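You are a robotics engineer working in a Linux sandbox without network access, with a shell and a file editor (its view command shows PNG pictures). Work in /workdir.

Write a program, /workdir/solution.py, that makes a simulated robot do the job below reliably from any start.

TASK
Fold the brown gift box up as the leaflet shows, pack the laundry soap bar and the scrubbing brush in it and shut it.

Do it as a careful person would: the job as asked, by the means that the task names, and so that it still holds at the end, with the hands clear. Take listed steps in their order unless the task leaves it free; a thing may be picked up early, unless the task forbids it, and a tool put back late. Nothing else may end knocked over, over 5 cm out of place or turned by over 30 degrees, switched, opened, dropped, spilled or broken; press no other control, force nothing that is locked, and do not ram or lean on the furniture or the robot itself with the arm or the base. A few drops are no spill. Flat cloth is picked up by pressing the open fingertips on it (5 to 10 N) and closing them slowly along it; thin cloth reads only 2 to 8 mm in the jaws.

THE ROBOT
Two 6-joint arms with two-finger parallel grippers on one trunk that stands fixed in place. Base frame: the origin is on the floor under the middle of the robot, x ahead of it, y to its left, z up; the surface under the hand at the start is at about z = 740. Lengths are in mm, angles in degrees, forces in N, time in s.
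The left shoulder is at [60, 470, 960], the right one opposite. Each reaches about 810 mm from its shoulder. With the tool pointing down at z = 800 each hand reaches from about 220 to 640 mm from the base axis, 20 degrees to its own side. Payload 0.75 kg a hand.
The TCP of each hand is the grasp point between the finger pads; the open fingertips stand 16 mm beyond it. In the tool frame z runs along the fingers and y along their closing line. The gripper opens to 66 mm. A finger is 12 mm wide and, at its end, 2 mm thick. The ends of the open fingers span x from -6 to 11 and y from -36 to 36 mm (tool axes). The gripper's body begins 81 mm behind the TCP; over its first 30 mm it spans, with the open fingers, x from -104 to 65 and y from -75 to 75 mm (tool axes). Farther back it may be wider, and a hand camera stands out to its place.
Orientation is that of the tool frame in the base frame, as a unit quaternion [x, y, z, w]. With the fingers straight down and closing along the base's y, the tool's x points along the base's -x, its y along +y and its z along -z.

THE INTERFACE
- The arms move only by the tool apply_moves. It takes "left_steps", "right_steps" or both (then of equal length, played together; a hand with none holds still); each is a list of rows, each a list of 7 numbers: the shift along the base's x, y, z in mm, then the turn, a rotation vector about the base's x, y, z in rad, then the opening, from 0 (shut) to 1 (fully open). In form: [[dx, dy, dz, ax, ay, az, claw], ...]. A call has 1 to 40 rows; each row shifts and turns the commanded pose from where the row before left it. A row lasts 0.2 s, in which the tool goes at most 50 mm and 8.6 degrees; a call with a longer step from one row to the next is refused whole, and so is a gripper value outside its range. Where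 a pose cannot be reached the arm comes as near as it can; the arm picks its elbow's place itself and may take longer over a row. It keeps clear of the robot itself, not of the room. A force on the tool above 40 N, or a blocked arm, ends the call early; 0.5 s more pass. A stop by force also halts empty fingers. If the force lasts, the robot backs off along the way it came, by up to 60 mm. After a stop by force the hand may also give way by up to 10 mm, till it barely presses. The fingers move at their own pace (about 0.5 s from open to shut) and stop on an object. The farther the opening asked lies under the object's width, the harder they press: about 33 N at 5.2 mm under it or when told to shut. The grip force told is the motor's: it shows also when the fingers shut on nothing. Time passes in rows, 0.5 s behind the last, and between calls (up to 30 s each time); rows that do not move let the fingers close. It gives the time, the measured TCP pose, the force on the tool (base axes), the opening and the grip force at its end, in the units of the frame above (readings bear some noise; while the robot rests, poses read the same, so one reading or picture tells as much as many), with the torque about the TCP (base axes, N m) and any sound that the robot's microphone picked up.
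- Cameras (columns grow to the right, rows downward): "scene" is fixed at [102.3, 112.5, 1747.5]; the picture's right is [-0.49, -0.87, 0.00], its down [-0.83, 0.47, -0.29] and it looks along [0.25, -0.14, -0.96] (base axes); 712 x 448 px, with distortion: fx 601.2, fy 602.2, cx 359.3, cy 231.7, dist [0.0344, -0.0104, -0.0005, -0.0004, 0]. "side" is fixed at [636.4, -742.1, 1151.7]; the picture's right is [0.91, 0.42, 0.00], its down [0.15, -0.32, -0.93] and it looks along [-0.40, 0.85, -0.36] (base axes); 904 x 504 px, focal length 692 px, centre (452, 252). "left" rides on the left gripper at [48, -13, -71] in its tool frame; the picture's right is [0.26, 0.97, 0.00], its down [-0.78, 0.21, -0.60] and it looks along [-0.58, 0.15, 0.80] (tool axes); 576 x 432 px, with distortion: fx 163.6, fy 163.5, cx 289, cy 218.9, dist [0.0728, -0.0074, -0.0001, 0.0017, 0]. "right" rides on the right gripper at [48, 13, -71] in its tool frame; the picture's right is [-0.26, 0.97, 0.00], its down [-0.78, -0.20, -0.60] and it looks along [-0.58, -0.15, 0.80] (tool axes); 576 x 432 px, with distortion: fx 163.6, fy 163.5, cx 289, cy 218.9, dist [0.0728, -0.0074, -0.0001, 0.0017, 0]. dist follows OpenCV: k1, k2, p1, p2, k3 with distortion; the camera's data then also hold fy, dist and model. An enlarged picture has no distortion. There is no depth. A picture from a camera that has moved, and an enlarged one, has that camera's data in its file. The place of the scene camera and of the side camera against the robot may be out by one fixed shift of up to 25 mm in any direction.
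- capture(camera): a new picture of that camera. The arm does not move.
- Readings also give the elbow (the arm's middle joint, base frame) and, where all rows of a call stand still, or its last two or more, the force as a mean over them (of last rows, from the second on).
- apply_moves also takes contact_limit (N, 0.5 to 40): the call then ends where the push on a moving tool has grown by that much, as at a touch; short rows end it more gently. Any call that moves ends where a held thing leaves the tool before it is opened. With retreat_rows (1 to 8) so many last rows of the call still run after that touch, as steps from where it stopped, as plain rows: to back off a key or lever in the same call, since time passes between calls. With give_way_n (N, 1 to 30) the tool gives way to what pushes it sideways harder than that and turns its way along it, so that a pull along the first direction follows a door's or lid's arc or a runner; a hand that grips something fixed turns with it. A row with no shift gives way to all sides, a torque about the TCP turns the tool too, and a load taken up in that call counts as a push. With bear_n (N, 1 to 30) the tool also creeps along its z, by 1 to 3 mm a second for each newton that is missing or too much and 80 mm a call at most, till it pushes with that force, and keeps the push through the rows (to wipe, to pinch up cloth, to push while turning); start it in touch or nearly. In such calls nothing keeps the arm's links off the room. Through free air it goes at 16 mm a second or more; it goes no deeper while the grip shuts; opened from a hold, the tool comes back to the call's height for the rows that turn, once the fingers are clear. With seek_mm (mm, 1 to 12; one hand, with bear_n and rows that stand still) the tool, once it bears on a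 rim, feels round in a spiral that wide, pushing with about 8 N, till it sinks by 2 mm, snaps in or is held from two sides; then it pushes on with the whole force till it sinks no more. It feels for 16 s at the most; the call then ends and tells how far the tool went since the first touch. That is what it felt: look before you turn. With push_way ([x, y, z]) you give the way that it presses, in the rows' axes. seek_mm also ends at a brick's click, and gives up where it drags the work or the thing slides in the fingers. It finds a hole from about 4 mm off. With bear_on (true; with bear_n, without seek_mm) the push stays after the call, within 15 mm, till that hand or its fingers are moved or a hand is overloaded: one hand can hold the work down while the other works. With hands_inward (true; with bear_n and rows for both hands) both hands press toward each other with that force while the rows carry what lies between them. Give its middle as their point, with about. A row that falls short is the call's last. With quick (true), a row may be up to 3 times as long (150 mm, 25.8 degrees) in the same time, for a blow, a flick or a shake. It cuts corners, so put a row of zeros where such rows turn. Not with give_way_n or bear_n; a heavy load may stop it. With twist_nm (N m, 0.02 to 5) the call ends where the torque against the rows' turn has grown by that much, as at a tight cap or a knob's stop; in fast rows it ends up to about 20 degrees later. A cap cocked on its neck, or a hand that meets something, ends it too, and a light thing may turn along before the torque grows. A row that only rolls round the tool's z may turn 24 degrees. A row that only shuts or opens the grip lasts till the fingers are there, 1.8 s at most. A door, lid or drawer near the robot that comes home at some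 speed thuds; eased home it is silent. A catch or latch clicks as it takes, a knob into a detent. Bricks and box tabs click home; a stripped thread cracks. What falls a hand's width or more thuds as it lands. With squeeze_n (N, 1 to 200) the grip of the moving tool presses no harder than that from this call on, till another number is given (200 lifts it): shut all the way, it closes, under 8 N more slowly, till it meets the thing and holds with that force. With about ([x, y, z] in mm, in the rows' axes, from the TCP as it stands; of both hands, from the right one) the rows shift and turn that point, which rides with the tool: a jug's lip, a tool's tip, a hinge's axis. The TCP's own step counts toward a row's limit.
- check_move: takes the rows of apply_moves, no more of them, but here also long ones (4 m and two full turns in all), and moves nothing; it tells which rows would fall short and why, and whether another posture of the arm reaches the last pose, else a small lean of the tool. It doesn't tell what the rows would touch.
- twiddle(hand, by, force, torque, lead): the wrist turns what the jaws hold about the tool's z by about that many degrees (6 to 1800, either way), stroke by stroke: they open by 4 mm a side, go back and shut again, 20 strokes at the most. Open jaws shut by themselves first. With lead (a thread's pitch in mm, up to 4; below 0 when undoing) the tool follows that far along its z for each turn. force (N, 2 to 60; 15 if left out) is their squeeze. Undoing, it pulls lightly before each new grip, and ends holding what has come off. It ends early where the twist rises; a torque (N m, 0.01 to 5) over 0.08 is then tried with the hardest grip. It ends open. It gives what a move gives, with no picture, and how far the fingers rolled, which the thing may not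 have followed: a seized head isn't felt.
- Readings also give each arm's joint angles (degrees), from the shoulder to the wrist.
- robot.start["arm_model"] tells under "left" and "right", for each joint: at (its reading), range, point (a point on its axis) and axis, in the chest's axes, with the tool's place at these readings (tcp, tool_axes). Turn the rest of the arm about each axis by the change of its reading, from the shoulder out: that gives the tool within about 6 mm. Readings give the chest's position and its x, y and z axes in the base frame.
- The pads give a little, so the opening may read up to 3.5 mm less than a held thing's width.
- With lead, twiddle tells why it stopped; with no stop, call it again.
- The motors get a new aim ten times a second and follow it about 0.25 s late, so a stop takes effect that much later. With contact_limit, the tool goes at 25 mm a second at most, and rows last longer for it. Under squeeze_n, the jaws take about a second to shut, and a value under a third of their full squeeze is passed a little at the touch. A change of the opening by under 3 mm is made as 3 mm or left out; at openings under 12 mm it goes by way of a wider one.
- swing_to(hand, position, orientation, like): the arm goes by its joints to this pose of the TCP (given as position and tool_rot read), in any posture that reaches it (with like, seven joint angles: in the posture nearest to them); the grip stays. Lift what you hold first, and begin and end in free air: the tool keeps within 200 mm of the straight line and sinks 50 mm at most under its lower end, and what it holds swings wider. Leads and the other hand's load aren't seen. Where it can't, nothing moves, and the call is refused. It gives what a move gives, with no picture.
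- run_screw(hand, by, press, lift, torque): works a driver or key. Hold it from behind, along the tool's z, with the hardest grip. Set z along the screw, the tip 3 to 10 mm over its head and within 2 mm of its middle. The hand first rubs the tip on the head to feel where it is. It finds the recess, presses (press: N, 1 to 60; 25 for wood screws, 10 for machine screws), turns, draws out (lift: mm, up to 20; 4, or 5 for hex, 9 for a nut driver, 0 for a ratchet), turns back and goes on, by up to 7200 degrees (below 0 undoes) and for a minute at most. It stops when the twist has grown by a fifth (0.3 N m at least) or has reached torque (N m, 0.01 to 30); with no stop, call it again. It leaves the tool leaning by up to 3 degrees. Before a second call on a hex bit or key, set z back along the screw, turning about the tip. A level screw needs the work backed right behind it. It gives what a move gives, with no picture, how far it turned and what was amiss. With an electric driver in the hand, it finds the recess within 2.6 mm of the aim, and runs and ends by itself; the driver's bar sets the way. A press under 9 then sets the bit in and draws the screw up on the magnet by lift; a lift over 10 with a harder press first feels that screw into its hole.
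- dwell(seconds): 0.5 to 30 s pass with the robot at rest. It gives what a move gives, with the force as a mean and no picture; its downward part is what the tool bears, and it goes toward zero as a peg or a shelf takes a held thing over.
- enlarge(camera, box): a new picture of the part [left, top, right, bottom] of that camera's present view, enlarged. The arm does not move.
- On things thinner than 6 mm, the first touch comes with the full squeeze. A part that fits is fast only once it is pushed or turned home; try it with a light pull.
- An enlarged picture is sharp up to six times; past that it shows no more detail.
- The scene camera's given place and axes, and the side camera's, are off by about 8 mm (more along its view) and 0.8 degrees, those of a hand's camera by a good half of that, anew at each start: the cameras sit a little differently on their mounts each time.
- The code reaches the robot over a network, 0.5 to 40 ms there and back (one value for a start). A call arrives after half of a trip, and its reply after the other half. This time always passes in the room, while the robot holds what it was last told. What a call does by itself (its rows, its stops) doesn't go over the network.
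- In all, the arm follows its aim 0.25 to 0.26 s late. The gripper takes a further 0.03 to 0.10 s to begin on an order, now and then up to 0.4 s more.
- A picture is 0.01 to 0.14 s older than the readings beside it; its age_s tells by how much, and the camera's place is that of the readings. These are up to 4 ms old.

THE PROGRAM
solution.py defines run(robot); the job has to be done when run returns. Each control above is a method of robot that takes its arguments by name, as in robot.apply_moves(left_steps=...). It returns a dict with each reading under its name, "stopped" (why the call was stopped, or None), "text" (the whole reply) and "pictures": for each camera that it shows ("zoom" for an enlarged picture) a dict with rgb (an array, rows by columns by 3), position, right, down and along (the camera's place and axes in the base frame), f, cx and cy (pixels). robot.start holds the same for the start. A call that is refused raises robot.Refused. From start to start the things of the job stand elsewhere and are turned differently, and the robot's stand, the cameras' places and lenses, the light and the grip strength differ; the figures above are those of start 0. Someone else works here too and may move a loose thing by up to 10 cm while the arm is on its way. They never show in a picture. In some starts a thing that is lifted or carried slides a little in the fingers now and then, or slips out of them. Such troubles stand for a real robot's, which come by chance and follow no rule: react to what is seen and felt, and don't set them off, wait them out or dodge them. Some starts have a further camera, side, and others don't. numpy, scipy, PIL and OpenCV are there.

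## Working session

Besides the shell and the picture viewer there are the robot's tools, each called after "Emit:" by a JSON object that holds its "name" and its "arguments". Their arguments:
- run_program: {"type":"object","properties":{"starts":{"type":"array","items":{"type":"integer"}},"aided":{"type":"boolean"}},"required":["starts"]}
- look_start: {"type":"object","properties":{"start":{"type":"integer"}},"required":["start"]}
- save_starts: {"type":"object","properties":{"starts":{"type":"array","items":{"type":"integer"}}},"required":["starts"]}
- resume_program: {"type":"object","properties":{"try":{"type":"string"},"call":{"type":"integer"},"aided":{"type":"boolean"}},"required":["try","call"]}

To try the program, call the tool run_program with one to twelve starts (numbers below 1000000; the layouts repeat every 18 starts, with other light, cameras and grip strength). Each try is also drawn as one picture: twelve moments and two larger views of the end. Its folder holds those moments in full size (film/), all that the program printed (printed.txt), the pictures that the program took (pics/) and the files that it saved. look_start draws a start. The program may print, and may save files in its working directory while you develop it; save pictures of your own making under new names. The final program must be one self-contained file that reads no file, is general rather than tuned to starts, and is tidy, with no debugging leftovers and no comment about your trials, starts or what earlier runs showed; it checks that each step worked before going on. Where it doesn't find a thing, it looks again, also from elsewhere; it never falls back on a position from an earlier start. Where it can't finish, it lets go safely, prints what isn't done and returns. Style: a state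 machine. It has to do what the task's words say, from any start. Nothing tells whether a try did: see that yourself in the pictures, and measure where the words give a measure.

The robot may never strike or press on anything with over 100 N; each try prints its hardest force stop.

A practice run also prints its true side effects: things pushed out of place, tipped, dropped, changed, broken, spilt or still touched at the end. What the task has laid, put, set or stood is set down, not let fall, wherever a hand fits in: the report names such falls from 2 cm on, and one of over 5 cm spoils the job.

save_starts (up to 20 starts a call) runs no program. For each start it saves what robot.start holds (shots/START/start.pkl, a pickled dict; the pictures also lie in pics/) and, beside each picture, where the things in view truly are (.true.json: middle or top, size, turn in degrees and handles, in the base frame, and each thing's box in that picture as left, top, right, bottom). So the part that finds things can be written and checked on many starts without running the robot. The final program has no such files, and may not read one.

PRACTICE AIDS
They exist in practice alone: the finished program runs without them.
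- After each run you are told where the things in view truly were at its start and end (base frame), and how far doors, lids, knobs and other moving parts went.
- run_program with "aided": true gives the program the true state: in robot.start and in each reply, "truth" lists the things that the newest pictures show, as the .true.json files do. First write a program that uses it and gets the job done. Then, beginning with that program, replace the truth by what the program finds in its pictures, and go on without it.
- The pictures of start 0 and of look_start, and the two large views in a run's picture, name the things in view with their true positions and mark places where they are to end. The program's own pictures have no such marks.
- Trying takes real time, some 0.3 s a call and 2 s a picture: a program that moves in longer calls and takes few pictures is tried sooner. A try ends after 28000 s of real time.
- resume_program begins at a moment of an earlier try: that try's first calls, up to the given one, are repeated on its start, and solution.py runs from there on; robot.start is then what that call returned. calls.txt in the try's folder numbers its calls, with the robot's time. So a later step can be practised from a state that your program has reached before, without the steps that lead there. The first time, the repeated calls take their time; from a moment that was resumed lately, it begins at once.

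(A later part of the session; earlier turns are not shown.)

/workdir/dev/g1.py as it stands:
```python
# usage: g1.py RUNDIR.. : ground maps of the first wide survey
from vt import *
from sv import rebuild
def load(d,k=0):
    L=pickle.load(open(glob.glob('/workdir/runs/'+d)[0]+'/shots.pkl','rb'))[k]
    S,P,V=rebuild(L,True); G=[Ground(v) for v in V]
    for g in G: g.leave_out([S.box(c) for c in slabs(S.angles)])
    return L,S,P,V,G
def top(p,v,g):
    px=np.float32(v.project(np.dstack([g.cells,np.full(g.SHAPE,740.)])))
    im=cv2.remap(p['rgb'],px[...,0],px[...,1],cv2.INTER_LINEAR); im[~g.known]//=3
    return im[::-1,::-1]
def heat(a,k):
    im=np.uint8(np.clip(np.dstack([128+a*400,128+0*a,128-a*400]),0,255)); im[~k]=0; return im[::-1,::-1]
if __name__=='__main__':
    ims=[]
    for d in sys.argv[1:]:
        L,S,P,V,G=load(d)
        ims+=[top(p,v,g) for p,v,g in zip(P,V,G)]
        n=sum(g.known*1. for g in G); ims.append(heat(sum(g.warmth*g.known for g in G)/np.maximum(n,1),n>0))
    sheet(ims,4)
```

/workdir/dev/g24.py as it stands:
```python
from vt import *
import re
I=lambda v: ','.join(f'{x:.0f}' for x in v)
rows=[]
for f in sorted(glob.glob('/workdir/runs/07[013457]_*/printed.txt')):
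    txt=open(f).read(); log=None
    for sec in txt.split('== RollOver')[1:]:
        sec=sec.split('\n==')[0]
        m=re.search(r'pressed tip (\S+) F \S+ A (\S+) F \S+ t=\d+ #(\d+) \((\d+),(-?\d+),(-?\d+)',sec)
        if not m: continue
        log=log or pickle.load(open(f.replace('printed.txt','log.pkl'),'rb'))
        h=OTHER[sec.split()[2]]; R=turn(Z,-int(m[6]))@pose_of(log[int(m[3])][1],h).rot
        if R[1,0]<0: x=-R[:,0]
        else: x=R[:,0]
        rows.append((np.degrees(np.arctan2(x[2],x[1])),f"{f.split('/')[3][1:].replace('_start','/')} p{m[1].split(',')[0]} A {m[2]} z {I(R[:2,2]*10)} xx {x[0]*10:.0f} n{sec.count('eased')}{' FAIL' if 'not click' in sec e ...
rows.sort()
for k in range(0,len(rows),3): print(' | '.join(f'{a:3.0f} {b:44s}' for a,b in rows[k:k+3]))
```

```bash
cd /workdir && cat src/m6_slide.py
```

```text
# ---------------------------------------------------------------- moving the box and the things

class Carry(Step):
    """Moves the box over the table by one of its standing walls."""
    name = "box"
    touched = [*SIDES, *ROLL]
    OPENING = 36.0
    LIFT = 6.0

    def __init__(self, world, places):
        angles, ways = world.angles, []
        self.places = places
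        motions = [world.box.inverse() @ on_table(place) for place in places[3::3]]
        walls = [side for side in SIDES if angles[side] > 65] + ["front wall"] * bool(angles["tabs"])
        for wall, offset, finger, lean, sideways in itertools.product(walls, (-38, 0, 38), (1, -1), (-10, 0, 10), SIDEWAYS):
            hinge = hinge_of(wall)
            point = hinge.point(angles[wall], 36, offset) + Y * 3.4 * (wall == "front wall")
            hold = tip_at(point, hinge.facing(finger, lean, sideways), self.OPENING)
            keys = [hold, *(hold.seen_from(motion) for motion in motions)]
            cost = (sideways / 30) ** 2 + (lean / 12) ** 2 + abs(offset) / 150
            ways.append(Way(cost, [keys[0].shifted(Z * 65), *keys, keys[-1].shifted(Z * 65)]))
        self.work = Choice(ways, [(1, angles)], self.touched)

    def perform(self, job, plan):
        rig, hand, hold = job.rig, plan.hand, plan.way.keys[1]
        rig.go(hand, hold.seen_from(job.world.box), step=25)
        rig.settle(hand, within=2, tries=1)
        rig.go(hand, *[rig.aim[hand].opened(0)] * 4)
        path = [hold.seen_from(on_table(place)).opened(0).shifted(Z * self.LIFT) for place in self.places]
        job.expect_box(self.places[-1], doubt=25)
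        rig.go(hand, *path, step=14, angle=4)
        rig.go(hand, path[-1].shifted(-Z * (self.LIFT - 2)))
        job.note("carried")
        here = rig.aim[hand].opened(self.OPENING)
        rig.go(hand, here, here, here.shifted(Z * 65), step=22)


class Drag(Step):
    """Slides the flat blank straight over the table, under one pressing fingertip."""
    name = "box"
    PRESS = 14.0
    EDGEWAYS = 0.73  # a finger that slants more than this over its narrow edge has no grip

    def __init__(self, world, spots, shift):
        self.shift, along, ways = shift, shift @ world.box.rot, []
        for way in anchor_ways(spots, (0, 15, 28, 38, 45)):
            hover, press = way.keys
            if abs(press.rot[2, 0] / press.rot[2, 2]) < self.EDGEWAYS:
                ways.append(Way(way.cost, [self.viewpoint(hover), press, press.shifted(along), hover.shifted(along)], way.style))
        self.work = Choice(ways, [(1, world.angles)])

    def viewpoint(self, hover):
        return hover

    def surcharge(self, hand, way, world):
        """The finger needs the table under it."""
        ends = world.edge.inverse()(world.box(way.style) + np.outer((0, 1), self.shift))
        return 0.0 if ends[:, 0].min() > 30 else np.inf

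    def take_hold(self, job, plan):
        job.rig.press_on(plan.hand, plan.way.keys[1].seen_from(job.world.box), -self.PRESS * Z)
        job.expect_box(job.world.box.flat() + self.shift, doubt=15)

    def perform(self, job, plan):
        rig, hand, extra = job.rig, plan.hand, -self.PRESS * Z
        self.take_hold(job, plan)
        start, drag = rig.pose(hand).opened(0), unit(self.shift) * self.PRESS / 2
        for share in np.linspace(0, 1, int(np.linalg.norm(self.shift) / 22) + 2)[1:]:
            pose = start.shifted(self.shift * share)
            rig.go(hand, rig.sprung(hand, pose, extra + drag), step=8)
            level = pose.shifted(Z * (rig.pose(hand).tcp - pose.tcp)[2])
            if level.tcp[2] < pose.tcp[2] - 14:
                raise Trouble(f"the finger has slipped off the {self.name}")
            sideways = capped((extra + 0.4 * rig.lag_force(hand, level)) * (1, 1, 0), 6)
            extra = sideways + Z * (extra[2] - 0.5 * (self.PRESS + rig.effort(hand)[2]))
            job.note("drag")
        rig.lift_off(hand, HOVER - 20)


class Fetch(Drag):
    """Slides a loose thing in the same way."""

    def __init__(self, name, world, shift):
        self.name, self.touched, self.lay_at = name, [name], world.things[name]
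        super().__init__(world, [world.box.inverse()(self.lay_at((x, 0, SIZES[name][2]))) for x in (0, -12, 12)], shift)

    def viewpoint(self, hover):
        """The fingers point at the thing, and are open so as not to hide it from the camera."""
        return hover.shifted(Z * 12 - hover.rot[:, 2] * (80, 80, 0)).opened(JAW)

    def surcharge(self, hand, way, world):
        """The whole arm has to keep off the box."""
        start = way.keys[1].seen_from(world.box)
        balls = np.array([arm_balls(hand, start.tcp + share * self.shift, start.rot, 0.0) for share in (0, 0.33, 0.67, 1)])
        clear = (box_distance(world.box.inverse()(balls), world.angles) - ARM_RADII).min() > 8
        return super().surcharge(hand, way, world) if clear else np.inf

    def look(self, job, plan):
        job.spot(self.name, plan.hand)
        job.rig.go(plan.hand, job.rig.aim[plan.hand].opened(0))

    def take_hold(self, job, plan):
        thing = job.world.things[self.name]
        job.rig.press_on(plan.hand, plan.way.keys[1].seen_from(job.world.box).shifted(thing.origin - self.lay_at.origin), -self.PRESS * Z)
        job.world.things[self.name] = Frame(thing.rot, thing.origin + self.shift)


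def line_of_places(start, goal, count):
    return start + np.outer(np.linspace(0, 1, count), [*(goal - start)[:2], wrap(goal[2] - start[2])])


def plan_move(world, goal):
    """A step that takes the box to the goal, or as far toward it as one hand can, with its plan; or None."""
    here, standing = world.box.flat(), max(world.angles[side] for side in SIDES) > 65
    for share in (1, 0.7, 0.45, 0.25):
        places = line_of_places(here, line_of_places(here, goal, 21)[int(20 * share)], 13)
        if standing:
            step = Carry(world, places)
        else:
            spots = lying(grid((-50, 0, 50), (-105, -40, 0, 40, 105, 205)), world.angles)
            step = Drag(world, spots, (places[-1] - here) * (1, 1, 0))
        plan = best_plan(step, world, TRIFLING)
        if plan and plan.cost < BEARABLE + 2:
            return step, plan
    return None


def rim_points(angles):
    """Points along the edges of all panels, in the box frame."""
    points = []
    for name, frame in panel_frames(angles).items():
        corners = np.pad(PANELS[name].outline, ((0, 0), (0, 1)))
        for a, b in zip(corners, np.roll(corners, 1, 0)):
            points.extend(frame(np.linspace(a, b, int(np.linalg.norm(b - a) / 40) + 1, endpoint=False)))
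    return np.array(points)


def room_at(world, rim, places):
    """How much room the box has round it at each of these places, and before it would tip off the table."""
    c, s = cosd(places[:, 2:]), sind(places[:, 2:])
    points = np.vstack([rim, rim.mean(0)])
    points = np.stack([places[:, :1] + c * points[:, 0] - s * points[:, 1], places[:, 1:2] + s * points[:, 0] + c * points[:, 1],
                       TABLE_Z + points[:, 2] + 0 * c], -1)
    middles = np.stack([points[:, -1], np.pad(places[:, :2], ((0, 0), (0, 1)))], 1)
    return np.minimum(world.distance(points, berth=0).min(1), world.edge.inverse()(middles)[..., 0].min(1) - 45)


def choose_place(world, now, later, most):
    """A place for the box where one of the steps `now` and as many as may be of `later` can be done; or None."""
    here, rim = world.box.flat(), rim_points(world.angles)
    least = min(12.0, room_at(world, rim, here[None])[0] - 1)
    turnable = max(world.angles[side] for side in SIDES) > 65

    def distance(places):
        return np.hypot(*(places - here).T[:2]) / 200 + abs(wrap(places[..., 2] - here[2])) / 60

    def burden(place, bound):
        there = replace(world, box=on_table(place))
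        total = distance(place) + turnable * max(0, 140 - world.edge.inverse()(there.box.origin)[0]) / 40
        if total > bound or room_at(world, rim, line_of_places(here, place, 16)).min() < least:
            return np.inf
        if not any(plan_cost(step, there) < most for step in now):
            return np.inf
        for step, weight in later:
            total += weight * (plan_cost(step, there) - TRIFLING)
            if total > bound:
                return np.inf
        for miss in ((9, 9, 2), (9, -9, -2), (-9, 9, -2), (-9, -9, 2)):
            total += 1.5 * all(plan_cost(step, replace(world, box=on_table(place + miss))) >= BEARABLE for step in now)
        return total if total < bound and plan_move(world, place) else np.inf

    def best_of(places, best, bound):
        places = places[room_at(world, rim, places) > 20]
        for place in places[np.argsort(distance(places))]:
            if (total := burden(place, bound)) < bound:
                best, bound = place, total
        return best, bound

    if turnable:
        coarse = itertools.product(range(300, 620, 45), range(-300, 301, 60), range(0, 360, 18))
    else:
        coarse = itertools.product(range(260, 640, 20), range(-320, 321, 30), here[2:])
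    nudges = np.array(list(itertools.product((-22, 0, 22), (-30, 0, 30), (-9, 0, 9) if turnable else (0,))), float)
    best, bound = best_of(np.vstack([list(coarse), here + 2 * nudges]), None, np.inf)
    return None if best is None else best_of(best + nudges, best, bound)[0]


SLOTS = {"soap bar": np.array([33.0, 5.0, BOARD]), "brush": np.array([-33.0, 5.0, BOARD])}


@functools.cache
def grasps():
    """Ways to take a thing across its width, in its own frame. Two in a row differ by half a turn."""
    ways = []
    for along, across, half in itertools.product(range(-42, 43, 7), (-12, -6, 0, 6, 12), (0, 180)):
        hold = tip_at(Z * 13, turn(Z, half) @ turn(X, across) @ turn(Y, along) @ tool_axes(-Z, Y), JAW)
        viewpoint = hold.shifted(Z * 95 - hold.rot[:, 2] * (65, 0, 0))
        ways.append(Way((along / 35) ** 2 + (across / 12) ** 2, [hold.shifted(Z * 95), hold, viewpoint], len(ways) // 2))
    return Choice(ways, [])


def grasp_costs(name, hand, world, mind_box=True):
    """For each kind of grasp of a loose thing that this arm can reach, its cost and its way."""
    numbers, costs, balls = grasps().within_reach(hand, replace(world, box=world.things[name]), [name])
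    if mind_box:
        costs = np.where((box_distance(world.box.inverse()(balls), world.angles) - ARM_RADII).min((1, 2)) > 3, costs, np.inf)
    return {grasps().ways[numbers[i]].style: (costs[i], grasps().ways[numbers[i]]) for i in np.argsort(-costs)}


def within_grasp(name, world):
    """Whether an arm could pick a loose thing up where it lies, if the box were out of the way."""
    return any(cost < 2.2 for hand in HANDS for cost, _ in grasp_costs(name, hand, world, mind_box=False).values())


def rim_of(name):
    """Points round the foot of a loose thing."""
    return np.array(list(itertools.product(np.linspace(-0.5, 0.5, 5), (-0.5, 0.5), [0.05]))) * SIZES[name]


def room_beside(name, world, points):
    """How far points of a loose thing are from the box and all else on the table."""
    return min(world.distance(points, [name], berth=0).min(), box_distance(world.box.inverse()(points), world.angles).min())


def plan_fetch(name, world):
    """A step that drags a loose thing to where an arm can pick it up, with its plan; or None."""
    thing = world.things[name]
    for length, heading in itertools.product((60, 90, 120, 160, 200), range(0, 360, 20)):
        shift = turn(Z, heading) @ X * length
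        swept = thing(rim_of(name)) + np.linspace(0.15, 1, 7)[:, None, None] * shift
        roomy = room_beside(name, world, swept) > 10 and room_beside(name, world, swept[-1]) > 28
        moved = replace(world, things={**world.things, name: Frame(thing.rot, thing.origin + shift)})
        if roomy and world.edge.inverse()(swept)[..., 0].min() > 15 and within_grasp(name, moved):
            step = Fetch(name, world, shift)
            if plan := best_plan(step, world, TRIFLING):
                return step, plan
    return None


@dataclass
class Load:
    """A thing between the fingers, with the pose in which it was taken and where it lay then."""
    name: str
    hand: str
    taken_at: Pose
    lay_at: Frame

    def frame(self, rig):
        now = rig.pose(self.hand)
        return Frame(now.rot, now.tcp) @ Frame(self.taken_at.rot, self.taken_at.tcp).inverse() @ self.lay_at

    def is_held(self, rig):
        """By its width, or by its thickness if it has fallen on its side."""
        return SIZES[self.name][2] - 6 < rig.pose(self.hand).width < SIZES[self.name][1] + 7

    def check(self, rig):
        if not self.is_held(rig):
            raise Trouble(f"the {self.name} is not between the fingers")

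    def set_down(self, job, pose):
        """Lowers the thing until it is borne, and opens the fingers just clear of it."""
        rig = job.rig
        rig.touch(self.hand, pose.opened(0))
        self.check(rig)
        here = rig.pose(self.hand)
        if here.tcp[2] - pose.tcp[2] > 9:
            raise Trouble(f"the {self.name} has come down on something")
        here = here.opened(here.width + 8)
        rig.go(self.hand, here, here, squeeze_n=200)
        job.load = None

    def put_back(self, job):
        rig = job.rig
        here = rig.pose(self.hand).opened(0)
        rig.go(self.hand, here.shifted(Z * max(0, self.taken_at.tcp[2] + 95 - here.tcp[2])), step=20)
        travel(rig, job.world, {self.hand: self.taken_at.shifted(Z * 95).opened(0)}, laden=self.hand)
        self.set_down(job, self.taken_at)
        job.world.things[self.name] = self.lay_at


class Transfer(Step):
    """Picks a loose thing up across its width, and sets it down at a place given in the box frame."""
    SQUEEZE = 14.0

    def __init__(self, name, angles, place, known=None):
        self.name, self.touched, self.place = name, [name], place
        ways = [Way(0.0, [key.seen_from(place).opened(SIZES[name][1] + 6) for key in way.keys[:2]], way.style) for way in grasps().ways]
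        self.work = Choice(ways, [(1, angles)])
        self.known = {} if known is None else known

    def grasp(self, hand, way, world):
        key = hand, *world.box.flat()
            self.known[key] = grasp_costs(self.name, hand, world) if self.name in world.things else {}
        return self.known[key].get(way.style, (np.inf, None))

    def surcharge(self, hand, way, world):
        return self.grasp(hand, way, world)[0]

    def approach(self, plan, world):
        self.pick = self.grasp(plan.hand, plan.way, world)[1]
        return {plan.hand: self.pick.keys[2].seen_from(world.things[self.name])}

    def look(self, job, plan):
        job.spot(self.name, plan.hand)

    def pick_up(self, job, hand):
        rig = job.rig
        above, hold, _ = (key.seen_from(job.world.things[self.name]) for key in self.pick.keys)
        rig.go(hand, hold.shifted(Z * 60), hold.shifted(Z * 36), step=25)
        rig.settle(hand, within=2, tries=1)
        job.make_sure_of(self.name, hand)
        rig.go(hand, hold, step=12)
        if rig.pose(hand).tcp[2] - hold.tcp[2] > 11:
            raise Trouble(f"a finger has landed on the {self.name}")
        rig.settle(hand, within=4, tries=1)
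        rig.go(hand, rig.aim[hand].opened(0), squeeze_n=self.SQUEEZE)
        job.note(f"gripped {rig.pose(hand).width:.1f}")
        job.load = Load(self.name, hand, rig.pose(hand), job.world.things.pop(self.name))
        job.load.check(rig)
        rig.go(hand, above.opened(0), step=20)
        job.load.check(rig)

    def put_down(self, job, plan):
        job.load.set_down(job, plan.way.keys[1].seen_from(job.world.box))
        job.world.things[self.name] = job.world.box @ self.place

    def perform(self, job, plan):
        rig, hand = job.rig, plan.hand
        self.pick_up(job, hand)
        travel(rig, job.world, {hand: plan.way.keys[0].seen_from(job.world.box).opened(0)}, laden=hand)
        job.load.check(rig)
        self.put_down(job, plan)
        rig.go(hand, rig.aim[hand].shifted(Z * 95), step=22)


class Pack(Transfer):
    """Sets a loose thing down in its half of the box."""

    def __init__(self, name, angles):
        super().__init__(name, angles, Frame(turn(Z, 90), SLOTS[name]))
        self.result = {name: 1}

    def put_down(self, job, plan):
        job.load.set_down(job, plan.way.keys[1].seen_from(job.glance(plan.hand)))
        job.expect(self.result)


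def from_work(points):
    """How far points lie from the middle of the place that both arms reach well."""
    return np.linalg.norm(points[..., :2] - (440, 20), axis=-1)


def plan_park(name, world):
    """A step that sets a loose thing down well away from the work, with its plan; or None."""
    thing, known = world.things[name], {}
    spots = np.array(list(itertools.product(range(240, 740, 16), range(-560, 561, 16), [TABLE_Z])))
    depth, along, _ = world.edge.inverse()(spots).T
    inboard = np.min([depth, along - world.ends[0], world.ends[1] - along], 0)
    spots = spots[(inboard > 46) & (from_work(spots) > from_work(thing.origin) + 40)]
    order = np.argsort(0.1 * np.linalg.norm(spots - thing.origin, axis=1) - np.minimum(from_work(spots), 400))
    hands = [hand for hand in HANDS if any(cost < EASY for cost, _ in grasp_costs(name, hand, world).values())]
    for spot, hand, aslant in itertools.product(spots[order], hands, (0, 180, 30, 210, -30, 150)):
        way = (spot - SHOULDER[hand])[:2]
        place = on_table([*spot[:2], np.degrees(np.arctan2(*way[::-1])) + aslant])
        if 260 < np.hypot(*way) < 665 and room_beside(name, world, place(rim_of(name))) > 22:
            step = Transfer(name, world.angles, world.box.inverse() @ place, known)
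            if (plan := best_plan(step, world, TRIFLING)) and plan.cost < EASY - 0.5:
                return step, plan
    return None
```

```bash
cd /workdir/dev && timeout 400 python3 g24.py
```

```text
-37 71/51 p53 A -75,-80,58 z 5,-3 xx -3 n3 FAIL  | -36 75/56 p-54 A 47,-76,63 z -5,-4 xx 3 n1       | -35 75/57 p54 A -69,-76,65 z 5,-3 xx -3 n1      
-34 74/52 p33 A -69,-72,65 z 2,-4 xx -5 n1       | -34 77/86 p32 A -78,-78,60 z 5,-3 xx -3 n3 FAIL  | -34 77/68 p55 A -69,-75,64 z 5,-3 xx -3 n1      
-33 70/35 p31 A -72,-74,67 z 5,-3 xx -3 n1       | -33 70/20 p55 A -72,-74,63 z 5,-3 xx -3 n1       | -32 77/91 p48 A -68,-70,53 z 6,-3 xx -2 n3 FAIL 
-32 73/38 p34 A -70,-70,62 z 5,-3 xx -3 n1       | -32 75/63 p31 A -75,-77,57 z 6,-3 xx -3 n2       | -32 75/62 p-25 A 71,-75,64 z -2,-4 xx 4 n1      
-31 75/64 p53 A -69,-73,67 z 5,-3 xx -2 n1       | -31 75/73 p31 A -72,-70,62 z 5,-3 xx -2 n1       | -31 77/81 p-53 A 72,-76,59 z -6,-3 xx 2 n3 FAIL 
-31 70/27 p-57 A 73,-71,64 z -6,-3 xx 2 n1       | -31 70/22 p51 A -71,-72,66 z 5,-3 xx -3 n1       | -31 77/63 p-52 A 79,-77,62 z -6,-3 xx 2 n3 FAIL 
-30 71/45 p-55 A 72,-71,65 z -6,-3 xx 2 n1       | -30 73/44 p52 A -76,-78,60 z 5,-3 xx -2 n3       | -30 71/28 p29 A -72,-74,63 z 2,-4 xx -4 n2      
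-30 74/36 p33 A -69,-72,65 z 2,-4 xx -4 n1       | -30 71/46 p31 A -71,-71,65 z 2,-4 xx -4 n1       | -30 70/28 p31 A -71,-73,64 z 2,-4 xx -3 n1      
-29 74/40 p59 A -70,-71,65 z 2,-4 xx -4 n1       | -29 77/85 p-53 A 49,-72,63 z -5,-3 xx 2 n1       | -29 73/47 p27 A -71,-74,61 z 2,-4 xx -3 n1      
-28 77/71 p-29 A 73,-73,65 z -2,-4 xx 3 n1       | -28 74/63 p-29 A 71,-73,65 z -2,-4 xx 4 n1       | -28 71/27 p-30 A 71,-68,60 z -2,-4 xx 4 n1      
-26 77/74 p-29 A 73,-72,65 z -4,-3 xx 3 n1       | -24 73/40 p32 A -68,-74,64 z 4,-2 xx -4 n1       | -24 75/58 p31 A -67,-70,63 z 4,-2 xx -4 n1      
-24 75/65 p29 A -71,-72,63 z 4,-2 xx -3 n1       | -24 75/61 p30 A -71,-69,63 z 4,-2 xx -4 n1       | -23 73/53 p60 A -71,-73,63 z 2,-4 xx 0 n1       
-22 73/43 p30 A -72,-72,64 z 3,-2 xx -4 n1       | -21 77/81 p-57 A 72,-74,64 z -2,-4 xx -1 n0      | -20 77/63 p-58 A 71,-74,68 z -2,-4 xx -1 n0     
-20 74/38 p-51 A 71,-73,62 z -2,-5 xx -5 n1      | -20 73/39 p28 A -71,-70,64 z 1,-3 xx -5 n1       | -19 70/34 p32 A -70,-70,63 z 1,-3 xx -6 n1      
-17 77/72 p33 A -69,-72,64 z 2,-2 xx -5 n1       | -17 77/70 p31 A -71,-71,64 z 2,-2 xx -5 n1       | -17 70/33 p52 A -69,-72,65 z 0,-3 xx -6 n1      
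-17 71/33 p55 A -70,-73,64 z 0,-3 xx -6 n1       | -17 73/50 p29 A -72,-72,63 z 1,-2 xx -5 n1       | -16 73/54 p31 A -71,-72,64 z 1,-2 xx -5 n1      
-15 75/60 p32 A -71,-72,63 z 1,-2 xx -5 n1       | -15 71/37 p26 A -71,-73,62 z 2,-4 xx 5 n1        | -15 71/42 p31 A -71,-71,63 z 1,-2 xx -5 n1      
-15 75/59 p52 A -70,-70,63 z 1,-2 xx -4 n1       | -15 71/24 p30 A -71,-71,65 z 1,-2 xx -5 n1       | -14 73/49 p-60 A 71,-73,61 z -2,-4 xx -6 n0     
-14 70/31 p-52 A 73,-72,62 z -2,-4 xx -6 n1      | -13 70/23 p57 A -68,-72,64 z -0,-2 xx -4 n1      | -13 73/48 p55 A -70,-72,65 z 1,-2 xx -4 n1      
-13 70/24 p53 A -70,-71,63 z -0,-2 xx -5 n1      | -13 77/66 p53 A -71,-71,64 z 1,-2 xx -4 n1       | -12 70/25 p32 A -72,-73,65 z 2,-1 xx -5 n1      
-12 73/41 p52 A -72,-71,64 z -0,-2 xx -5 n1      | -10 77/69 p54 A -71,-70,63 z 1,-2 xx 4 n1        |  -2 71/51 p55 A -70,-76,62 z 5,-3 xx 5 n1       
  6 74/49 p-33 A 68,-75,61 z -5,-3 xx -6 n1      |   6 75/67 p-29 A 73,-72,59 z -5,-3 xx -6 n1     
```

```bash
cd /workdir && cat dev/dry3.py; cat dev/sec.py; cat dev/harness.py | head -120
```

```text
# usage: dry3.py starts.. : the state machine's plans, offline, on the rooms of run 067 (else rooms.pkl)
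from g1 import *
import dry
I=dry.I
class Dry(Job):
    def __init__(s,i):
        s.done={'tabs':0,'soap bar':0,'brush':0}; s.out=[]; s.G=None; s.load=None
        if glob.glob(f'/workdir/runs/067_start{i}'):
            L,S,P,V,G=load(f'067_start{i}'); near=S.box.flat(); e,ends=find_table(G); lf=find_leaflet(G,e,near)[1]
            s.world=World(S.box,e,lf,{},{**dict.fromkeys(CREASES,0.),**s.done},ends); print('corner',I(e((0,ends[0],0))[:2]),ends); s.G=Job.grounds(s,V)
            s.world.things={n:find_thing(n,s.G,near,700)[1] for n in SIZES}
        else: s.world=dry.world_of(i)
    def survey(s,wide=False): return None
    def grounds(s,v):
        for g in s.G: g.leave_out([f(block(n)) for n,f in s.world.things.items()])
        return s.G
    def carry_out(s,step,plan):
        w=s.world; tag=f"{type(step).__name__[0]}{''.join(x[0] for x in step.name.split())}{plan.cost:.0f}"
        w.angles={**w.angles,**step.result}
        if isinstance(step,Pack): del w.things[step.name]; s.done[step.name]=1
        elif isinstance(step,Transfer): w.things[step.name]=w.box@step.place; tag=f"Park-{step.name[:2]}({I(w.things[step.name].flat())}){plan.cost:.0f}"
        elif isinstance(step,Carry): w.box=on_table(step.places[-1]); tag=f'[C {I(w.box.flat())} {plan.cost:.0f}]'
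        elif isinstance(step,Drag) and step.name=='box': w.box=on_table(w.box.flat()+step.shift); tag=f'[D {I(w.box.flat())} {plan.cost:.0f}]'
        elif isinstance(step,Drag): w.things[step.name]=Frame(np.eye(3),step.shift)@w.things[step.name]; tag=f'Fetch-{step.name[:2]}({I(w.things[step.name].flat())}){plan.cost:.0f}'
        s.out.append(tag)
    def withdraw(s): pass
class M(Machine):
    MOST_TROUBLES=0
    def check(s): return s.onward()
    def note_trouble(s,e):
        super().note_trouble(e)
        if not isinstance(e,Trouble): raise e
if __name__=='__main__':
    for i in map(int,sys.argv[1:]):
        t=time.time(); j=Dry(i); m=M(j); m.state=m.task=State.CLEAR; m.run(); print(i,f'{time.time()-t:.0f}s',' '.join(j.out),flush=True)
# usage: sec.py RUN REGEX [which..] : prints the sections (from a '==' line to the next) whose head matches
import sys,re,glob,os
W=int(os.environ.get('W',150))
for run in sys.argv[1].split(','):
    L=[l.rstrip() for l in open(glob.glob('/workdir/runs/'+run)[-1]+'/printed.txt') if l.strip()]
    heads=[i for i,l in enumerate(L) if l.startswith('== ')]+[len(L)]
    secs=[(a,b) for a,b in zip(heads,heads[1:]) if re.search(sys.argv[2],L[a])]
    if len(sys.argv)>3: secs=[secs[int(k)] for k in sys.argv[3:] if -len(secs)<=int(k)<len(secs)]
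    print('-----',run)
    for a,b in secs:
        for l in L[a:b]:
            if os.environ.get('G') and not re.search(os.environ['G'],l) and not l.startswith('== '): continue
            l=re.sub(r' p bar=.*?(\||$)',r' \1',l) if not os.environ.get('ITEMS') else l
            l=re.sub(r'\[\(\[|\]\)\]|\.(?=[,\]])','',l)
            print(re.sub(' +',' ',l)[:W])


# ================= dev harness (real sight, truth only for printing) =================
import pickle, base64, time as _time
np.set_printoptions(precision=1, suppress=True, linewidth=200)
I = lambda v: ','.join(f'{x:.0f}' for x in v)
SHORT = {k: ''.join(w[0] for w in k.split()) for k in CREASES}
SAVED = None

class DevRig(Rig):
    def __init__(s, robot):
        s.T = {}; s.fresh = set(); s.shots = []; s.log = []; s.aim = {}; s.calls = -1
        super().__init__(robot); s.take(robot.start)
    def take(s, r):
        for t in r.get('truth') or []: s.T[t['name'].replace('brown gift box ', '')] = t
        if r.get('truth'): s.fresh = {t['name'].replace('brown gift box ', '') for t in r['truth']}
        s.calls += 1
        if 'left_position' in r:
            for l in r['text'].split('\n'):
                if not l.startswith(('stop', 't:', 'left_', 'right_', 'chest', 'left joints allow', 'right joints allow')): print('   NOTE', l[:200])
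        s.log.append(({h: (p.tcp, p.rot) for h, p in s.aim.items()}, {k: v for k, v in r.items() if k != 'pictures'}))
        return super().take(r)
    def true_box(s):
        b = s.T['brown gift box']; return on_table([*b['centre'][:2], b['yaw']])
    def true_angles(s): return {k: s.T[k]['now'] if k in s.T else 0.0 for k in CREASES}
    told = {}
    def brief(s, changes=False):
        if not s.T: return f"t={s.reply['t']:.0f} #{s.calls}"
        b = s.T['brown gift box']; old, s.told = s.told, s.true_angles()
        return f"t={s.reply['t']:.0f} #{s.calls} ({b['centre'][0]:.0f},{b['centre'][1]:.0f},{b['yaw']:.0f}{'^%d' % b['tilt'] if b['tilt'] else ''}) " + ' '.join(f"{SHORT[k]}={v:.{int(abs(v) < 9)}f}{'' if k in s.fresh else '?'}" for k, v in s.true_angles().items() if (abs(v - old.get(k, 0)) if changes else abs(v)) > 0.6) + s.items(changes)
    lay = {}
    def items(s, changes):
        old, s.lay = s.lay, {k[-5:]: I([*v['centre'], v['yaw'], v['tilt']]) for k, v in s.T.items() if k in ('laundry soap bar', 'scrubbing brush')}
        return ''.join(f' {k}={v}' for k, v in s.lay.items() if v != old.get(k) or not changes)
    def zoom(s, c, X, half):
        p = s.cams[c]
        d = np.asarray(X, float) - p['position']; z = d @ p['along']
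        u = p['cx'] + p['f'] * (d @ p['right']) / z; v = p['cy'] + p['f'] * (d @ p['down']) / z
        H, W = p['rgb'].shape[:2]; a = half * p['f'] / z; b = a * H / W
        u = np.clip(u, a, W - a); v = np.clip(v, b, H - b)
        s.enlarged(c, [max(0, u - a), max(0, v - b), min(W, u + a), min(H, v + b)])

class DevJob(Job):
    verbose = True; plan = None; task = 'LOOK'
    def __init__(s, robot):
        super().__init__(robot); s.rig = DevRig(robot); s.marks = {}; s.shots = []; s.pending = []
        s.rig.cams = dict(robot.start.get('pictures', {}))
        if SAVED:
            d = pickle.loads(base64.b64decode(SAVED)); P = lambda t: Pose(*t); F = lambda t: Frame(*t)
            s.sight.state, s.sight.cov = d['sight']; r = s.rig; r.calls = d['calls']; r.lead = d['lead']
            r.calibration = {h: s.sight.calibration(h) for h in HANDS}
            r.aim = {h: P(d['aim'][h]) for h in HANDS}; r.sent = {h: P(d['sent'][h]) for h in HANDS}
            s.world = World(s.sight.box, F(d['edge']), F(d['leaflet']), {k: F(v) for k, v in d['things'].items()}, s.sight.angles, d.get('ends', (-600, 600)))
            r.cams = {c: {**p, 'rgb': np.zeros(p['rgb'], np.uint8)} for c, p in d['cams'].items()}
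            s.scene = View('scene', r.cams['scene']); s.scene.camera = s.sight.camera(s.scene); vars(s).update(d.get('more', {})); r.heard = d.get('heard', '')
            s.done = {(k if isinstance(k, str) else (globals()[k[0]], k[1])): v for k, v in s.done.items()}; s.adopt()
    def state(s):
        r, w, U = s.rig, s.world, lambda o: tuple(vars(o).values())
        return dict(sight=(s.sight.state.copy(), s.sight.cov.copy()), calls=r.calls, lead=dict(r.lead), aim={h: U(r.aim[h]) for h in HANDS}, sent={h: U(r.sent[h]) for h in HANDS},
                    edge=U(w.edge), ends=w.ends, leaflet=U(w.leaflet), things={k: U(v) for k, v in w.things.items()}, cams={c: {**p, 'rgb': p['rgb'].shape} for c, p in r.cams.items() if c not in HANDS},
                    more=dict(done={(k if isinstance(k, str) else (k[0].__name__, k[1])): v for k, v in s.done.items()}, task=s.task), heard='click' * ('click' in r.heard))
    def mark(s): s.marks[s.rig.calls] = s.state()
    def view(s, source, picture=None, **k):
        picture = picture or s.rig.picture(source)
        ok, png = cv2.imencode('.png', picture['rgb'])
        s.pending.append((source, {**picture, 'rgb': png}, {k: v for k, v in s.rig.reply.items() if k not in ('pictures', 'truth', 'text')}))
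        s.before = (s.sight.state.copy(), s.sight.cov.copy())
        return super().view(source, picture, **k)
    def seen(s, tag, doubtful=()):
        s.shots.append(dict(tag=tag, views=s.pending, before=s.before, after=s.sight.state.copy(), doubtful=list(doubtful), truth=dict(s.rig.T), calls=s.rig.calls)); s.pending = []
        if not s.rig.T: return ' '.join([I(s.sight.state[:3]), *[f'{SHORT[k]}={v:.0f}' for k, v in s.sight.angles.items() if abs(v) > 2]])
        d = s.sight.state[:3] - s.rig.true_box().flat(); d[2] = wrap(d[2]); T = s.rig.true_angles()
        return f'err {I(d)} ' + ' '.join(f'{SHORT[k]}{v - T[k]:+.0f}' for k, v in s.sight.angles.items() if abs(v - T[k]) > 3.5 and k in s.rig.fresh)
    def survey(s, **k):
        doubtful = list(s.doubtful)
        try: return super().survey(**k)
        finally: print('   done', s.rig.brief(not s.verbose), '|', s.seen('survey', doubtful)); s.mark()
    def glance(s, hand, **k):
        try: return super().glance(hand, **k)
        finally:
            e = s.seen('glance')
            if s.verbose: print('   glance', e)
    def note(s, tag):
        if not s.verbose: return
        rig, h = s.rig, s.plan.hand; inv = s.world.box.inverse()
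        print("  ", tag, "tip", I(inv(rig.pose(h).tip(getattr(s.plan.way.style, 'finger', 0)))), 'F', I(inv.rot @ rig.effort(h)), 'A', I(inv(rig.pose(OTHER[h]).tip())), 'F', I(inv.rot @ rig.effort(OTHER[h])), rig.brief(True).split(' p bar')[0])
    def carry_out(s, step, plan):
        s.plan = plan; k = plan.way.keys[1]
        print('==', type(step).__name__, step.name, plan.hand, f'cost {plan.cost:.1f}', *(['z', I(k.rot[:, 2] * 10), 'tip', I(k.tip()), *(['anchor', I(plan.anchor.style), I(plan.anchor.keys[1].rot[:, 2] * 10)] if plan.anchor else [])] if s.verbose else []))
        super().carry_out(step, plan)
    def move_box(s, goal):
        print('== Move to', I(goal), f'cpu {_time.process_time():.0f}'); super().move_box(np.array(goal, float))
    def spot(s, name, hand):
        try: super().spot(name, hand)
        finally:
            s.seen('spot'); t = [v for k, v in s.rig.T.items() if name in k]
            print('   spot', I(s.world.things[name].flat()) if name in s.world.things else None, 'true', *[I([*v['centre'], v['yaw']]) for v in t])
    def see_room(s, views): super().see_room(views); s.room()
    def room(s):
        w = s.world; print('   edge', I(w.edge.flat()), I(w.ends), 'leaflet', I(w.leaflet.flat()), *[f'{k} {I(v.flat())}' for k, v in w.things.items()])

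class DevMachine(Machine):
    until = State.DONE; MOST_TROUBLES = 4
    def __init__(s, job):
        super().__init__(job); s.state = s.task = State[job.task]
    def turn(s):
        if s.state is s.until: return State.DONE
        if s.state is not s.task and s.state is not State.RECOVER: print('####', s.state.name, s.job.rig.brief(), f'cpu {_time.process_time():.0f}')
        if s.state is not State.RECOVER: s.job.task = s.state.name
        return super().turn()
    def note_trouble(s, e):
        super().note_trouble(e); print('   TROUBLE', str(e)[:110], s.job.rig.brief(True))
        if not isinstance(e, Trouble):
            import traceback; print(traceback.format_exc()[-700:])

def main(job): DevMachine(job).run()

def run(robot):
    job = DevJob(robot)
    try: main(job)
```

```bash
cd /workdir && G='pinch|press|eased|rock|TROUBLE|NOTE' W=130 python3 dev/sec.py 071_start51,077_start81,077_start63,073_start44,075_start63 RollOver 0; G='pinch|press|eased|rock|TROUBLE|NOTE' W=130 python3 dev/sec.py 077_start86,077_start91 RollOver
```

```text
----- 071_start51
== RollOver inner wall right cost 1.9 z 2,4,-9 tip 53,-195,50 anchor 55,120,3 2,-1,-10
 pinch 18.6 tip 53,-82,17 F 5,-1,-4 A 59,119,5 F 1,-2,-21 t=555 #438 (440,-31,0) wt=80 iw=88
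 pinch 8.6 tip 54,-82,17 F 4,-0,-5 A 59,119,5 F 1,-3,-21 t=556 #439 (441,-31,0) fw=90 wt=70 iw=110
 pressed tip 53,-80,17 F -1,-1,1 A -75,-80,58 F 1,-3,-24 t=569 #450 (443,-30,-1) wt=71 iw=109
 eased 8.6 10.7 tip 53,-80,17 F -1,-2,1 A -75,-80,58 F 2,-4,-23 t=570 #451 (443,-30,-1)
 rocked tip 53,-80,17 F -2,-2,1 A -76,-81,55 F 1,1,-20 t=574 #456 (443,-30,-2) iw=109
 eased 9.0 7.6 tip 53,-80,17 F -1,-2,1 A -76,-81,55 F 1,1,-21 t=575 #457 (443,-30,-2)
 rocked tip 53,-81,17 F 0,-2,-3 A -76,-81,55 F -1,2,-22 t=579 #462 (443,-30,-2)
 eased 9.0 5.0 tip 53,-81,17 F -3,-5,-2 A -76,-81,55 F -1,2,-23 t=580 #463 (443,-30,-2)
 rocked tip 53,-81,17 F -2,-4,-3 A -76,-81,55 F -0,1,-22 t=583 #468 (443,-30,-2) wt=74 iw=106
 rocked tip 53,-90,16 F 5,5,-1 A -76,-81,55 F 0,4,-20 t=588 #475 (444,-30,-2) wt=77 iw=102
 TROUBLE the tabs did not click t=594 #478 (444,-30,-2) fw=90 lfe=90 rfe=90
----- 077_start81
== RollOver inner wall left cost 2.0 z -2,4,-9 tip -53,-193,52 anchor -55,120,3 -2,-1,-10
 pinch 17.9 tip -52,-80,17 F -1,-5,-6 A -59,117,4 F 2,0,-20 t=596 #459 (433,40,-180) wt=78 iw=91
 pinch 8.5 tip -53,-79,17 F -3,-1,-3 A -59,117,4 F -0,-1,-24 t=597 #460 (434,40,180) fw=90 wt=70 iw=110
 pressed tip -53,-78,17 F -4,2,2 A 72,-76,59 F -0,1,-25 t=615 #472 (438,39,-178)
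 eased 8.7 9.6 tip -53,-78,17 F -3,2,3 A 72,-76,59 F -1,-2,-26 t=616 #473 (438,39,-178)
 rocked tip -52,-78,17 F -3,1,1 A 75,-78,56 F -1,-2,-23 t=620 #478 (438,38,-177) wt=72 iw=108
 eased 9.0 6.7 tip -52,-78,17 F -3,2,2 A 75,-77,56 F -2,-2,-23 t=621 #479 (438,38,-177)
 rocked tip -52,-77,18 F -3,0,0 A 76,-78,55 F -1,-1,-23 t=625 #484 (438,37,-177) wt=73 iw=107
 eased 9.1 5.2 tip -52,-77,18 F -4,3,2 A 76,-78,55 F -0,-3,-25 t=626 #485 (438,37,-177)
 rocked tip -52,-78,18 F -4,3,3 A 76,-78,55 F 2,10,-27 t=629 #490 (438,37,-177) wt=74 iw=106
 rocked tip -52,-86,18 F -3,3,-2 A 76,-77,55 F -1,-3,-23 t=636 #497 (438,37,-177) wt=75 iw=104 lfe=90
 TROUBLE the tabs did not click t=640 #500 (438,36,-177) fw=90 lfe=90
----- 077_start63
== RollOver inner wall left cost 1.9 z -2,4,-9 tip -53,-193,52 anchor -55,120,3 -1,-2,-10
 pinch 14.3 tip -53,-80,18 F -4,-1,-6 A -56,118,6 F 1,-2,-20 t=588 #441 (429,39,-179) wt=73 iw=100
 pinch 8.3 tip -53,-80,18 F -5,-0,2 A -56,118,6 F 1,-3,-24 t=589 #442 (430,40,-179) fw=90 wt=70 iw=110
 pressed tip -52,-78,18 F 3,-3,-3 A 79,-77,62 F -1,-3,-24 t=606 #452 (431,39,-177) wt=71 iw=109
 eased 8.7 10.1 tip -52,-78,18 F 3,-4,-4 A 79,-77,62 F -0,-3,-24 t=607 #453 (431,39,-177)
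 rocked tip -52,-78,17 F 3,-3,-6 A 82,-80,58 F 4,8,-22 t=611 #458 (431,39,-177) wt=74 iw=106
 eased 9.0 6.4 tip -52,-78,17 F 4,-3,-4 A 82,-80,58 F 2,7,-21 t=612 #459 (431,39,-177)
 rocked tip -52,-78,17 F 3,-3,-4 A 83,-79,58 F 2,6,-24 t=616 #464 (432,38,-177) wt=77 iw=104
 eased 9.2 3.0 tip -52,-78,17 F 3,-5,-4 A 83,-79,58 F 1,5,-24 t=617 #465 (432,38,-177) wt=77 iw=103
 rocked tip -52,-79,16 F 3,-3,-2 A 83,-79,58 F 1,7,-27 t=621 #470 (432,39,-176) wt=78 iw=102
 rocked tip -54,-86,17 F 0,1,-1 A 83,-79,58 F 1,3,-24 t=626 #477 (432,38,-176) iw=101 ls=89
 TROUBLE the tabs did not click t=630 #480 (432,38,-176) fw=90
----- 073_start44
== RollOver inner wall right cost 2.3 z 2,4,-9 tip 53,-194,50 anchor 55,120,3 2,-1,-10
 pinch 15.6 tip 53,-81,17 F 6,1,-3 A 58,115,4 F 1,-3,-20 t=654 #470 (436,-30,1) wt=74 iw=97
 pinch 8.6 tip 55,-81,18 F 5,-0,-0 A 58,115,4 F 3,-4,-25 t=655 #471 (437,-30,1) fw=90 wt=70 iw=110
 pressed tip 52,-78,17 F -4,-4,-4 A -76,-78,60 F -0,1,-23 t=673 #482 (438,-29,0) wt=72 iw=108
 eased 9.0 10.0 tip 51,-80,17 F 2,1,-4 A -77,-78,60 F -0,3,-22 t=674 #483 (439,-30,-1)
 rocked tip 51,-81,17 F 2,1,-5 A -77,-78,60 F 0,-1,-24 t=678 #488 (439,-31,-1) wt=74 iw=106
 eased 9.0 7.8 tip 51,-81,17 F -1,-2,-3 A -77,-78,60 F 1,-2,-24 t=679 #489 (439,-31,-1)
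 rocked tip 51,-81,17 F 0,-1,-4 A -80,-79,56 F 1,-1,-22 t=682 #494 (440,-30,-2) wt=77 iw=104
 eased 9.0 5.7 tip 51,-81,17 F -1,-2,-4 A -80,-79,56 F 0,-1,-23 t=683 #495 (440,-30,-2)
 rocked tip 51,-82,17 F -2,-1,-3 A -80,-79,56 F -1,5,-23 t=687 #500 (440,-30,-2) wt=78 iw=102
 NOTE heard: click, click
 rocked tip 52,-89,16 F 6,5,-1 A -80,-80,56 F -1,5,-22 t=692 #507 (440,-30,-3) wt=79 iw=100
----- 075_start63
== RollOver inner wall right cost 2.1 z 0,4,-9 tip 30,-194,50 anchor 25,120,3 2,-1,-10
 pinch 8.3 tip 31,-81,17 F 3,-1,-1 A 28,119,3 F -2,-1,-22 t=636 #455 (422,-66,0) fw=90 wt=72 iw=108 ls=88
 pressed tip 31,-79,17 F 3,-1,-11 A -75,-77,57 F -1,-2,-23 t=655 #468 (425,-65,-2) wt=73 iw=107
 eased 8.7 9.8 tip 31,-79,17 F 2,1,-8 A -75,-77,57 F 1,-2,-22 t=656 #469 (425,-65,-2^1) wt=74 iw=106
 rocked tip 31,-80,17 F 3,-1,-11 A -76,-78,56 F 0,1,-23 t=660 #474 (425,-65,-2^2) wt=79 iw=101 bw=-1.3
 NOTE heard: click, click
 eased 9.4 6.3 tip 31,-80,17 F 3,-0,-8 A -77,-79,55 F -2,12,-20 t=661 #475 (425,-65,-3^4)
 rocked tip 32,-91,20 F 4,4,-3 A -84,-81,47 F -2,12,-20 t=667 #482 (426,-64,-5^15) iw=99 bw=-2.6 l=-1.1 rfe=91
----- 077_start86
== RollOver inner wall right cost 2.8 z 2,4,-9 tip 31,-194,52 anchor 25,120,3 0,0,-10
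 pinch 8.4 tip 34,-81,18 F 8,-1,-1 A 26,117,3 F -1,-0,-20 t=653 #490 (438,-5,9) wt=70 iw=110 rs=89
 NOTE left hand out of reach, approached as far as the arm can: row 1 (row 1: the arm would meet the other arm; short by 15.0 mm a
 NOTE right hand out of reach, approached as far as the arm can: row 1 (row 1: the arm would meet the other arm; short by 11.0 mm 
 TROUBLE an arm fell short of its pose t=666 #495 (441,-19,8) fw=86 wt=64 iw=75
== RollOver inner wall right cost 3.6 z 1,5,-8 tip 55,-104,55 anchor 55,100,3 1,-2,-10
 pinch 52.4 tip 56,-91,35 F -0,-6,0 A 53,99,4 F -6,7,-15 t=702 #525 (442,-13,10^2) fw=72 wt=12 iw=105 bw=1.5
 pinch 52.4 tip 55,-91,35 F -3,-6,-0 A 53,99,4 F -8,4,-14 t=703 #526 (442,-13,10^1)
 pinch 52.4 tip 58,-92,40 F -0,-7,2 A 53,99,4 F -8,7,-13 t=704 #527 (443,-14,11^3) fw=71 bw=3.1
 pinch 52.4 tip 58,-91,40 F 3,-4,3 A 53,99,4 F -9,6,-12 t=705 #528 (444,-14,11^3)
 pinch 52.4 tip 58,-92,40 F 2,-9,4 A 53,99,4 F -8,6,-12 t=705 #529 (444,-14,11^3)
 TROUBLE the inner wall did not come upright t=708 #531 (443,-15,11) fw=52 wt=31 iw=65 bw=-0.0 rs=83 rfe=85
 NOTE right hand out of reach, approached as far as the arm can: row 8 (row 8: the arm is stretched; short by 12.0 mm and 0.0 degr
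 TROUBLE an arm fell short of its pose t=712 #533 (443,-15,11)
== RollOver inner wall right cost 2.3 z 0,5,-8 tip 30,-104,55 anchor 25,120,3 2,-1,-10
 pinch 8.0 tip 33,-79,16 F 3,-3,0 A 25,118,3 F -1,1,-20 t=769 #571 (408,-33,8^1) fw=90 wt=70 iw=110 bw=0.7 rs=88
 pressed tip 32,-79,14 F 3,0,-7 A -78,-78,60 F -0,-2,-23 t=789 #585 (409,-35,7) wt=71 iw=109 bw=-0.0
 eased 8.7 11.5 tip 32,-79,14 F 3,-1,-7 A -78,-78,60 F 0,-2,-22 t=790 #586 (409,-35,7)
 rocked tip 32,-80,14 F 5,2,-7 A -78,-78,60 F -0,5,-23 t=794 #591 (409,-36,6) wt=72 iw=108
 eased 9.1 7.3 tip 32,-80,14 F 5,1,-6 A -78,-78,60 F -1,5,-22 t=795 #592 (410,-36,6)
 rocked tip 32,-81,14 F 4,1,-7 A -78,-78,60 F -1,4,-21 t=798 #597 (410,-36,6) wt=74 iw=106
 eased 9.1 3.7 tip 32,-81,13 F -4,-3,-6 A -78,-78,60 F 1,6,-22 t=800 #598 (410,-36,6^1)
 rocked tip 32,-81,13 F -1,-3,-5 A -79,-79,58 F 0,-4,-21 t=803 #603 (411,-36,5^1) wt=75 iw=105
 rocked tip 33,-91,14 F 6,5,-4 A -84,-80,55 F 0,-2,-17 t=809 #610 (411,-34,4^7) iw=104 bw=-2.2 l=-1.2
 TROUBLE the tabs did not click t=813 #613 (389,-30,7) fw=90 bw=0.0 l=-0.0 lfe=90 rfe=90
== RollOver inner wall right cost 2.4 z 1,5,-8 tip 55,-104,55 anchor 55,120,3 0,0,-10
 pinch 8.4 tip 56,-79,15 F -0,-5,-0 A 54,119,5 F -1,-2,-22 t=847 #640 (389,-32,6) iw=104
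 NOTE left hand out of reach, approached as far as the arm can: row 2 (row 2: the arm would meet the other arm; short by 9.0 mm an
 NOTE right hand out of reach, approached as far as the arm can: row 1 (row 1: the arm would meet the other arm; short by 12.0 mm 
 TROUBLE an arm fell short of its pose t=861 #645 (389,-35,5) iw=103
 NOTE right hand out of reach, approached as far as the arm can: row 1 (row 1: the arm would meet the other arm; short by 25.0 mm 
----- 077_start91
== RollOver inner wall right cost 2.4 z 2,4,-9 tip 31,-195,50 anchor 25,120,3 2,-1,-10
 pinch 30.6 tip 23,-83,8 F 5,-2,-0 A 25,113,5 F -1,-0,-17 t=634 #458 (433,-28,3) wt=35 iw=117 bw=-2.8 ls=86
 pinch 30.1 tip 22,-84,8 F 2,-3,-0 A 25,112,5 F -2,-0,-16 t=634 #459 (432,-28,3) wt=34 iw=118
 pinch 26.9 tip 21,-84,8 F 1,-8,-1 A 25,112,4 F -1,-0,-18 t=636 #460 (432,-28,3^1) wt=32 iw=124 bw=0.0 l=0.6
 pinch 26.9 tip 21,-84,8 F 0,-6,-0 A 25,112,4 F -0,-2,-18 t=636 #461 (432,-28,3^1) iw=124
 pinch 26.7 tip 21,-84,10 F 4,-7,1 A 25,112,4 F -1,0,-19 t=637 #462 (432,-28,3^1) iw=125
 TROUBLE the inner wall did not come upright t=640 #464 (437,-29,5^11) fw=68 wt=21 iw=71 bw=11 l=0.1 lfe=88 rfe=89
== RollOver inner wall right cost 2.9 z 1,5,-8 tip 55,-104,55 anchor 55,120,3 1,-2,-10
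 pinch 46.0 tip 60,-109,18 F 1,-2,0 A 55,120,5 F 1,-2,-21 t=672 #491 (438,-32,6) fw=54 wt=23 iw=84
 pinch 46.0 tip 61,-111,18 F 5,0,0 A 55,120,5 F -1,-2,-22 t=673 #492 (439,-32,6^1) fw=52 iw=86
 pinch 46.0 tip 61,-117,19 F 5,-3,-0 A 55,120,5 F -0,-3,-19 t=674 #493 (439,-32,6^3) fw=42 wt=24 iw=93 bw=3.0 rfe=88
 pinch 46.0 tip 61,-118,19 F 2,-5,0 A 55,120,5 F -0,-2,-19 t=674 #494 (439,-32,6^3)
 pinch 46.0 tip 61,-117,20 F 1,-10,0 A 55,120,5 F -2,-3,-20 t=675 #495 (439,-32,6^3)
 TROUBLE the inner wall did not come upright t=678 #497 (440,-34,6) wt=21 iw=71 bw=-0.0 rs=88 rfe=85
== RollOver inner wall right cost 3.4 z 0,5,-8 tip 30,-104,55 anchor 25,100,3 -0,-3,-10
 pinch 44.4 tip 36,-108,18 F 5,1,-1 A 27,99,4 F -1,-1,-22 t=710 #524 (443,-34,7^1) fw=54 wt=22 iw=82 bw=0.9
 pinch 44.4 tip 35,-113,18 F 10,3,0 A 27,99,4 F -1,-1,-22 t=710 #525 (443,-34,7^2) fw=47 iw=88 bw=2.2
 pinch 13.8 tip 40,-106,31 F -2,-8,-6 A 25,99,4 F -3,3,-5 t=714 #527 (444,-35,8) fw=59 wt=26 iw=29 bw=-0.0 rs=58 rfe=70
 pinch 12.7 tip 40,-104,32 F 3,-5,-1 A 25,99,4 F -4,3,-6 t=715 #528 (444,-35,8) fw=61 wt=23 iw=27 rs=58 rfe=72
 pinch 12.4 tip 41,-104,32 F -2,-10,1 A 25,99,4 F -4,3,-6 t=715 #529 (444,-35,8)
 pressed tip 48,-98,39 F -2,-4,1 A -68,-70,53 F -2,7,-25 t=736 #544 (463,-60,3) fw=90 wt=6.2 iw=4.2 ls=90 rs=64 rfe=91
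 eased 2.8 9.4 tip 48,-99,39 F -5,-5,-4 A -68,-70,53 F -2,8,-24 t=737 #545 (463,-60,3) fw=89 wt=7.6
 rocked tip 48,-100,39 F -4,-4,-5 A -66,-69,54 F -3,10,-24 t=741 #550 (463,-60,3) fw=88 ls=92
 eased 3.2 7.2 tip 48,-101,39 F 1,-0,1 A -66,-70,54 F -2,8,-28 t=742 #551 (463,-60,3) fw=86 wt=8.7 iw=6.9 rfe=89
 rocked tip 48,-102,39 F -3,-3,-6 A -67,-69,53 F -0,4,-22 t=746 #556 (463,-60,3) fw=86 ls=91
 eased 3.7 5.6 tip 48,-102,39 F 2,2,-2 A -66,-69,54 F -1,6,-22 t=747 #557 (463,-60,3)
 rocked tip 48,-102,39 F 2,0,-0 A -66,-69,54 F -0,-1,-26 t=751 #562 (463,-59,3) fw=84 iw=8.9 rfe=88
 rocked tip 50,-115,43 F -3,-2,4 A -66,-69,54 F -1,7,-26 t=758 #569 (463,-59,3) fw=71 wt=15 iw=24 rs=60 rfe=98
 TROUBLE the tabs did not click t=763 #572 (463,-59,3) fw=51 wt=16 iw=26 rs=73 rfe=88
 NOTE right hand out of reach, approached as far as the arm can: row 6 (row 6: the arm is stretched; short by 10.0 mm and 1.0 degr
 TROUBLE an arm fell short of its pose t=769 #576 (463,-59,3)
 TROUBLE stopped in row 26 (right hand): the arm was blocked; the commanded pose is now the measured one t=776 #577 (463,-59,3)
```

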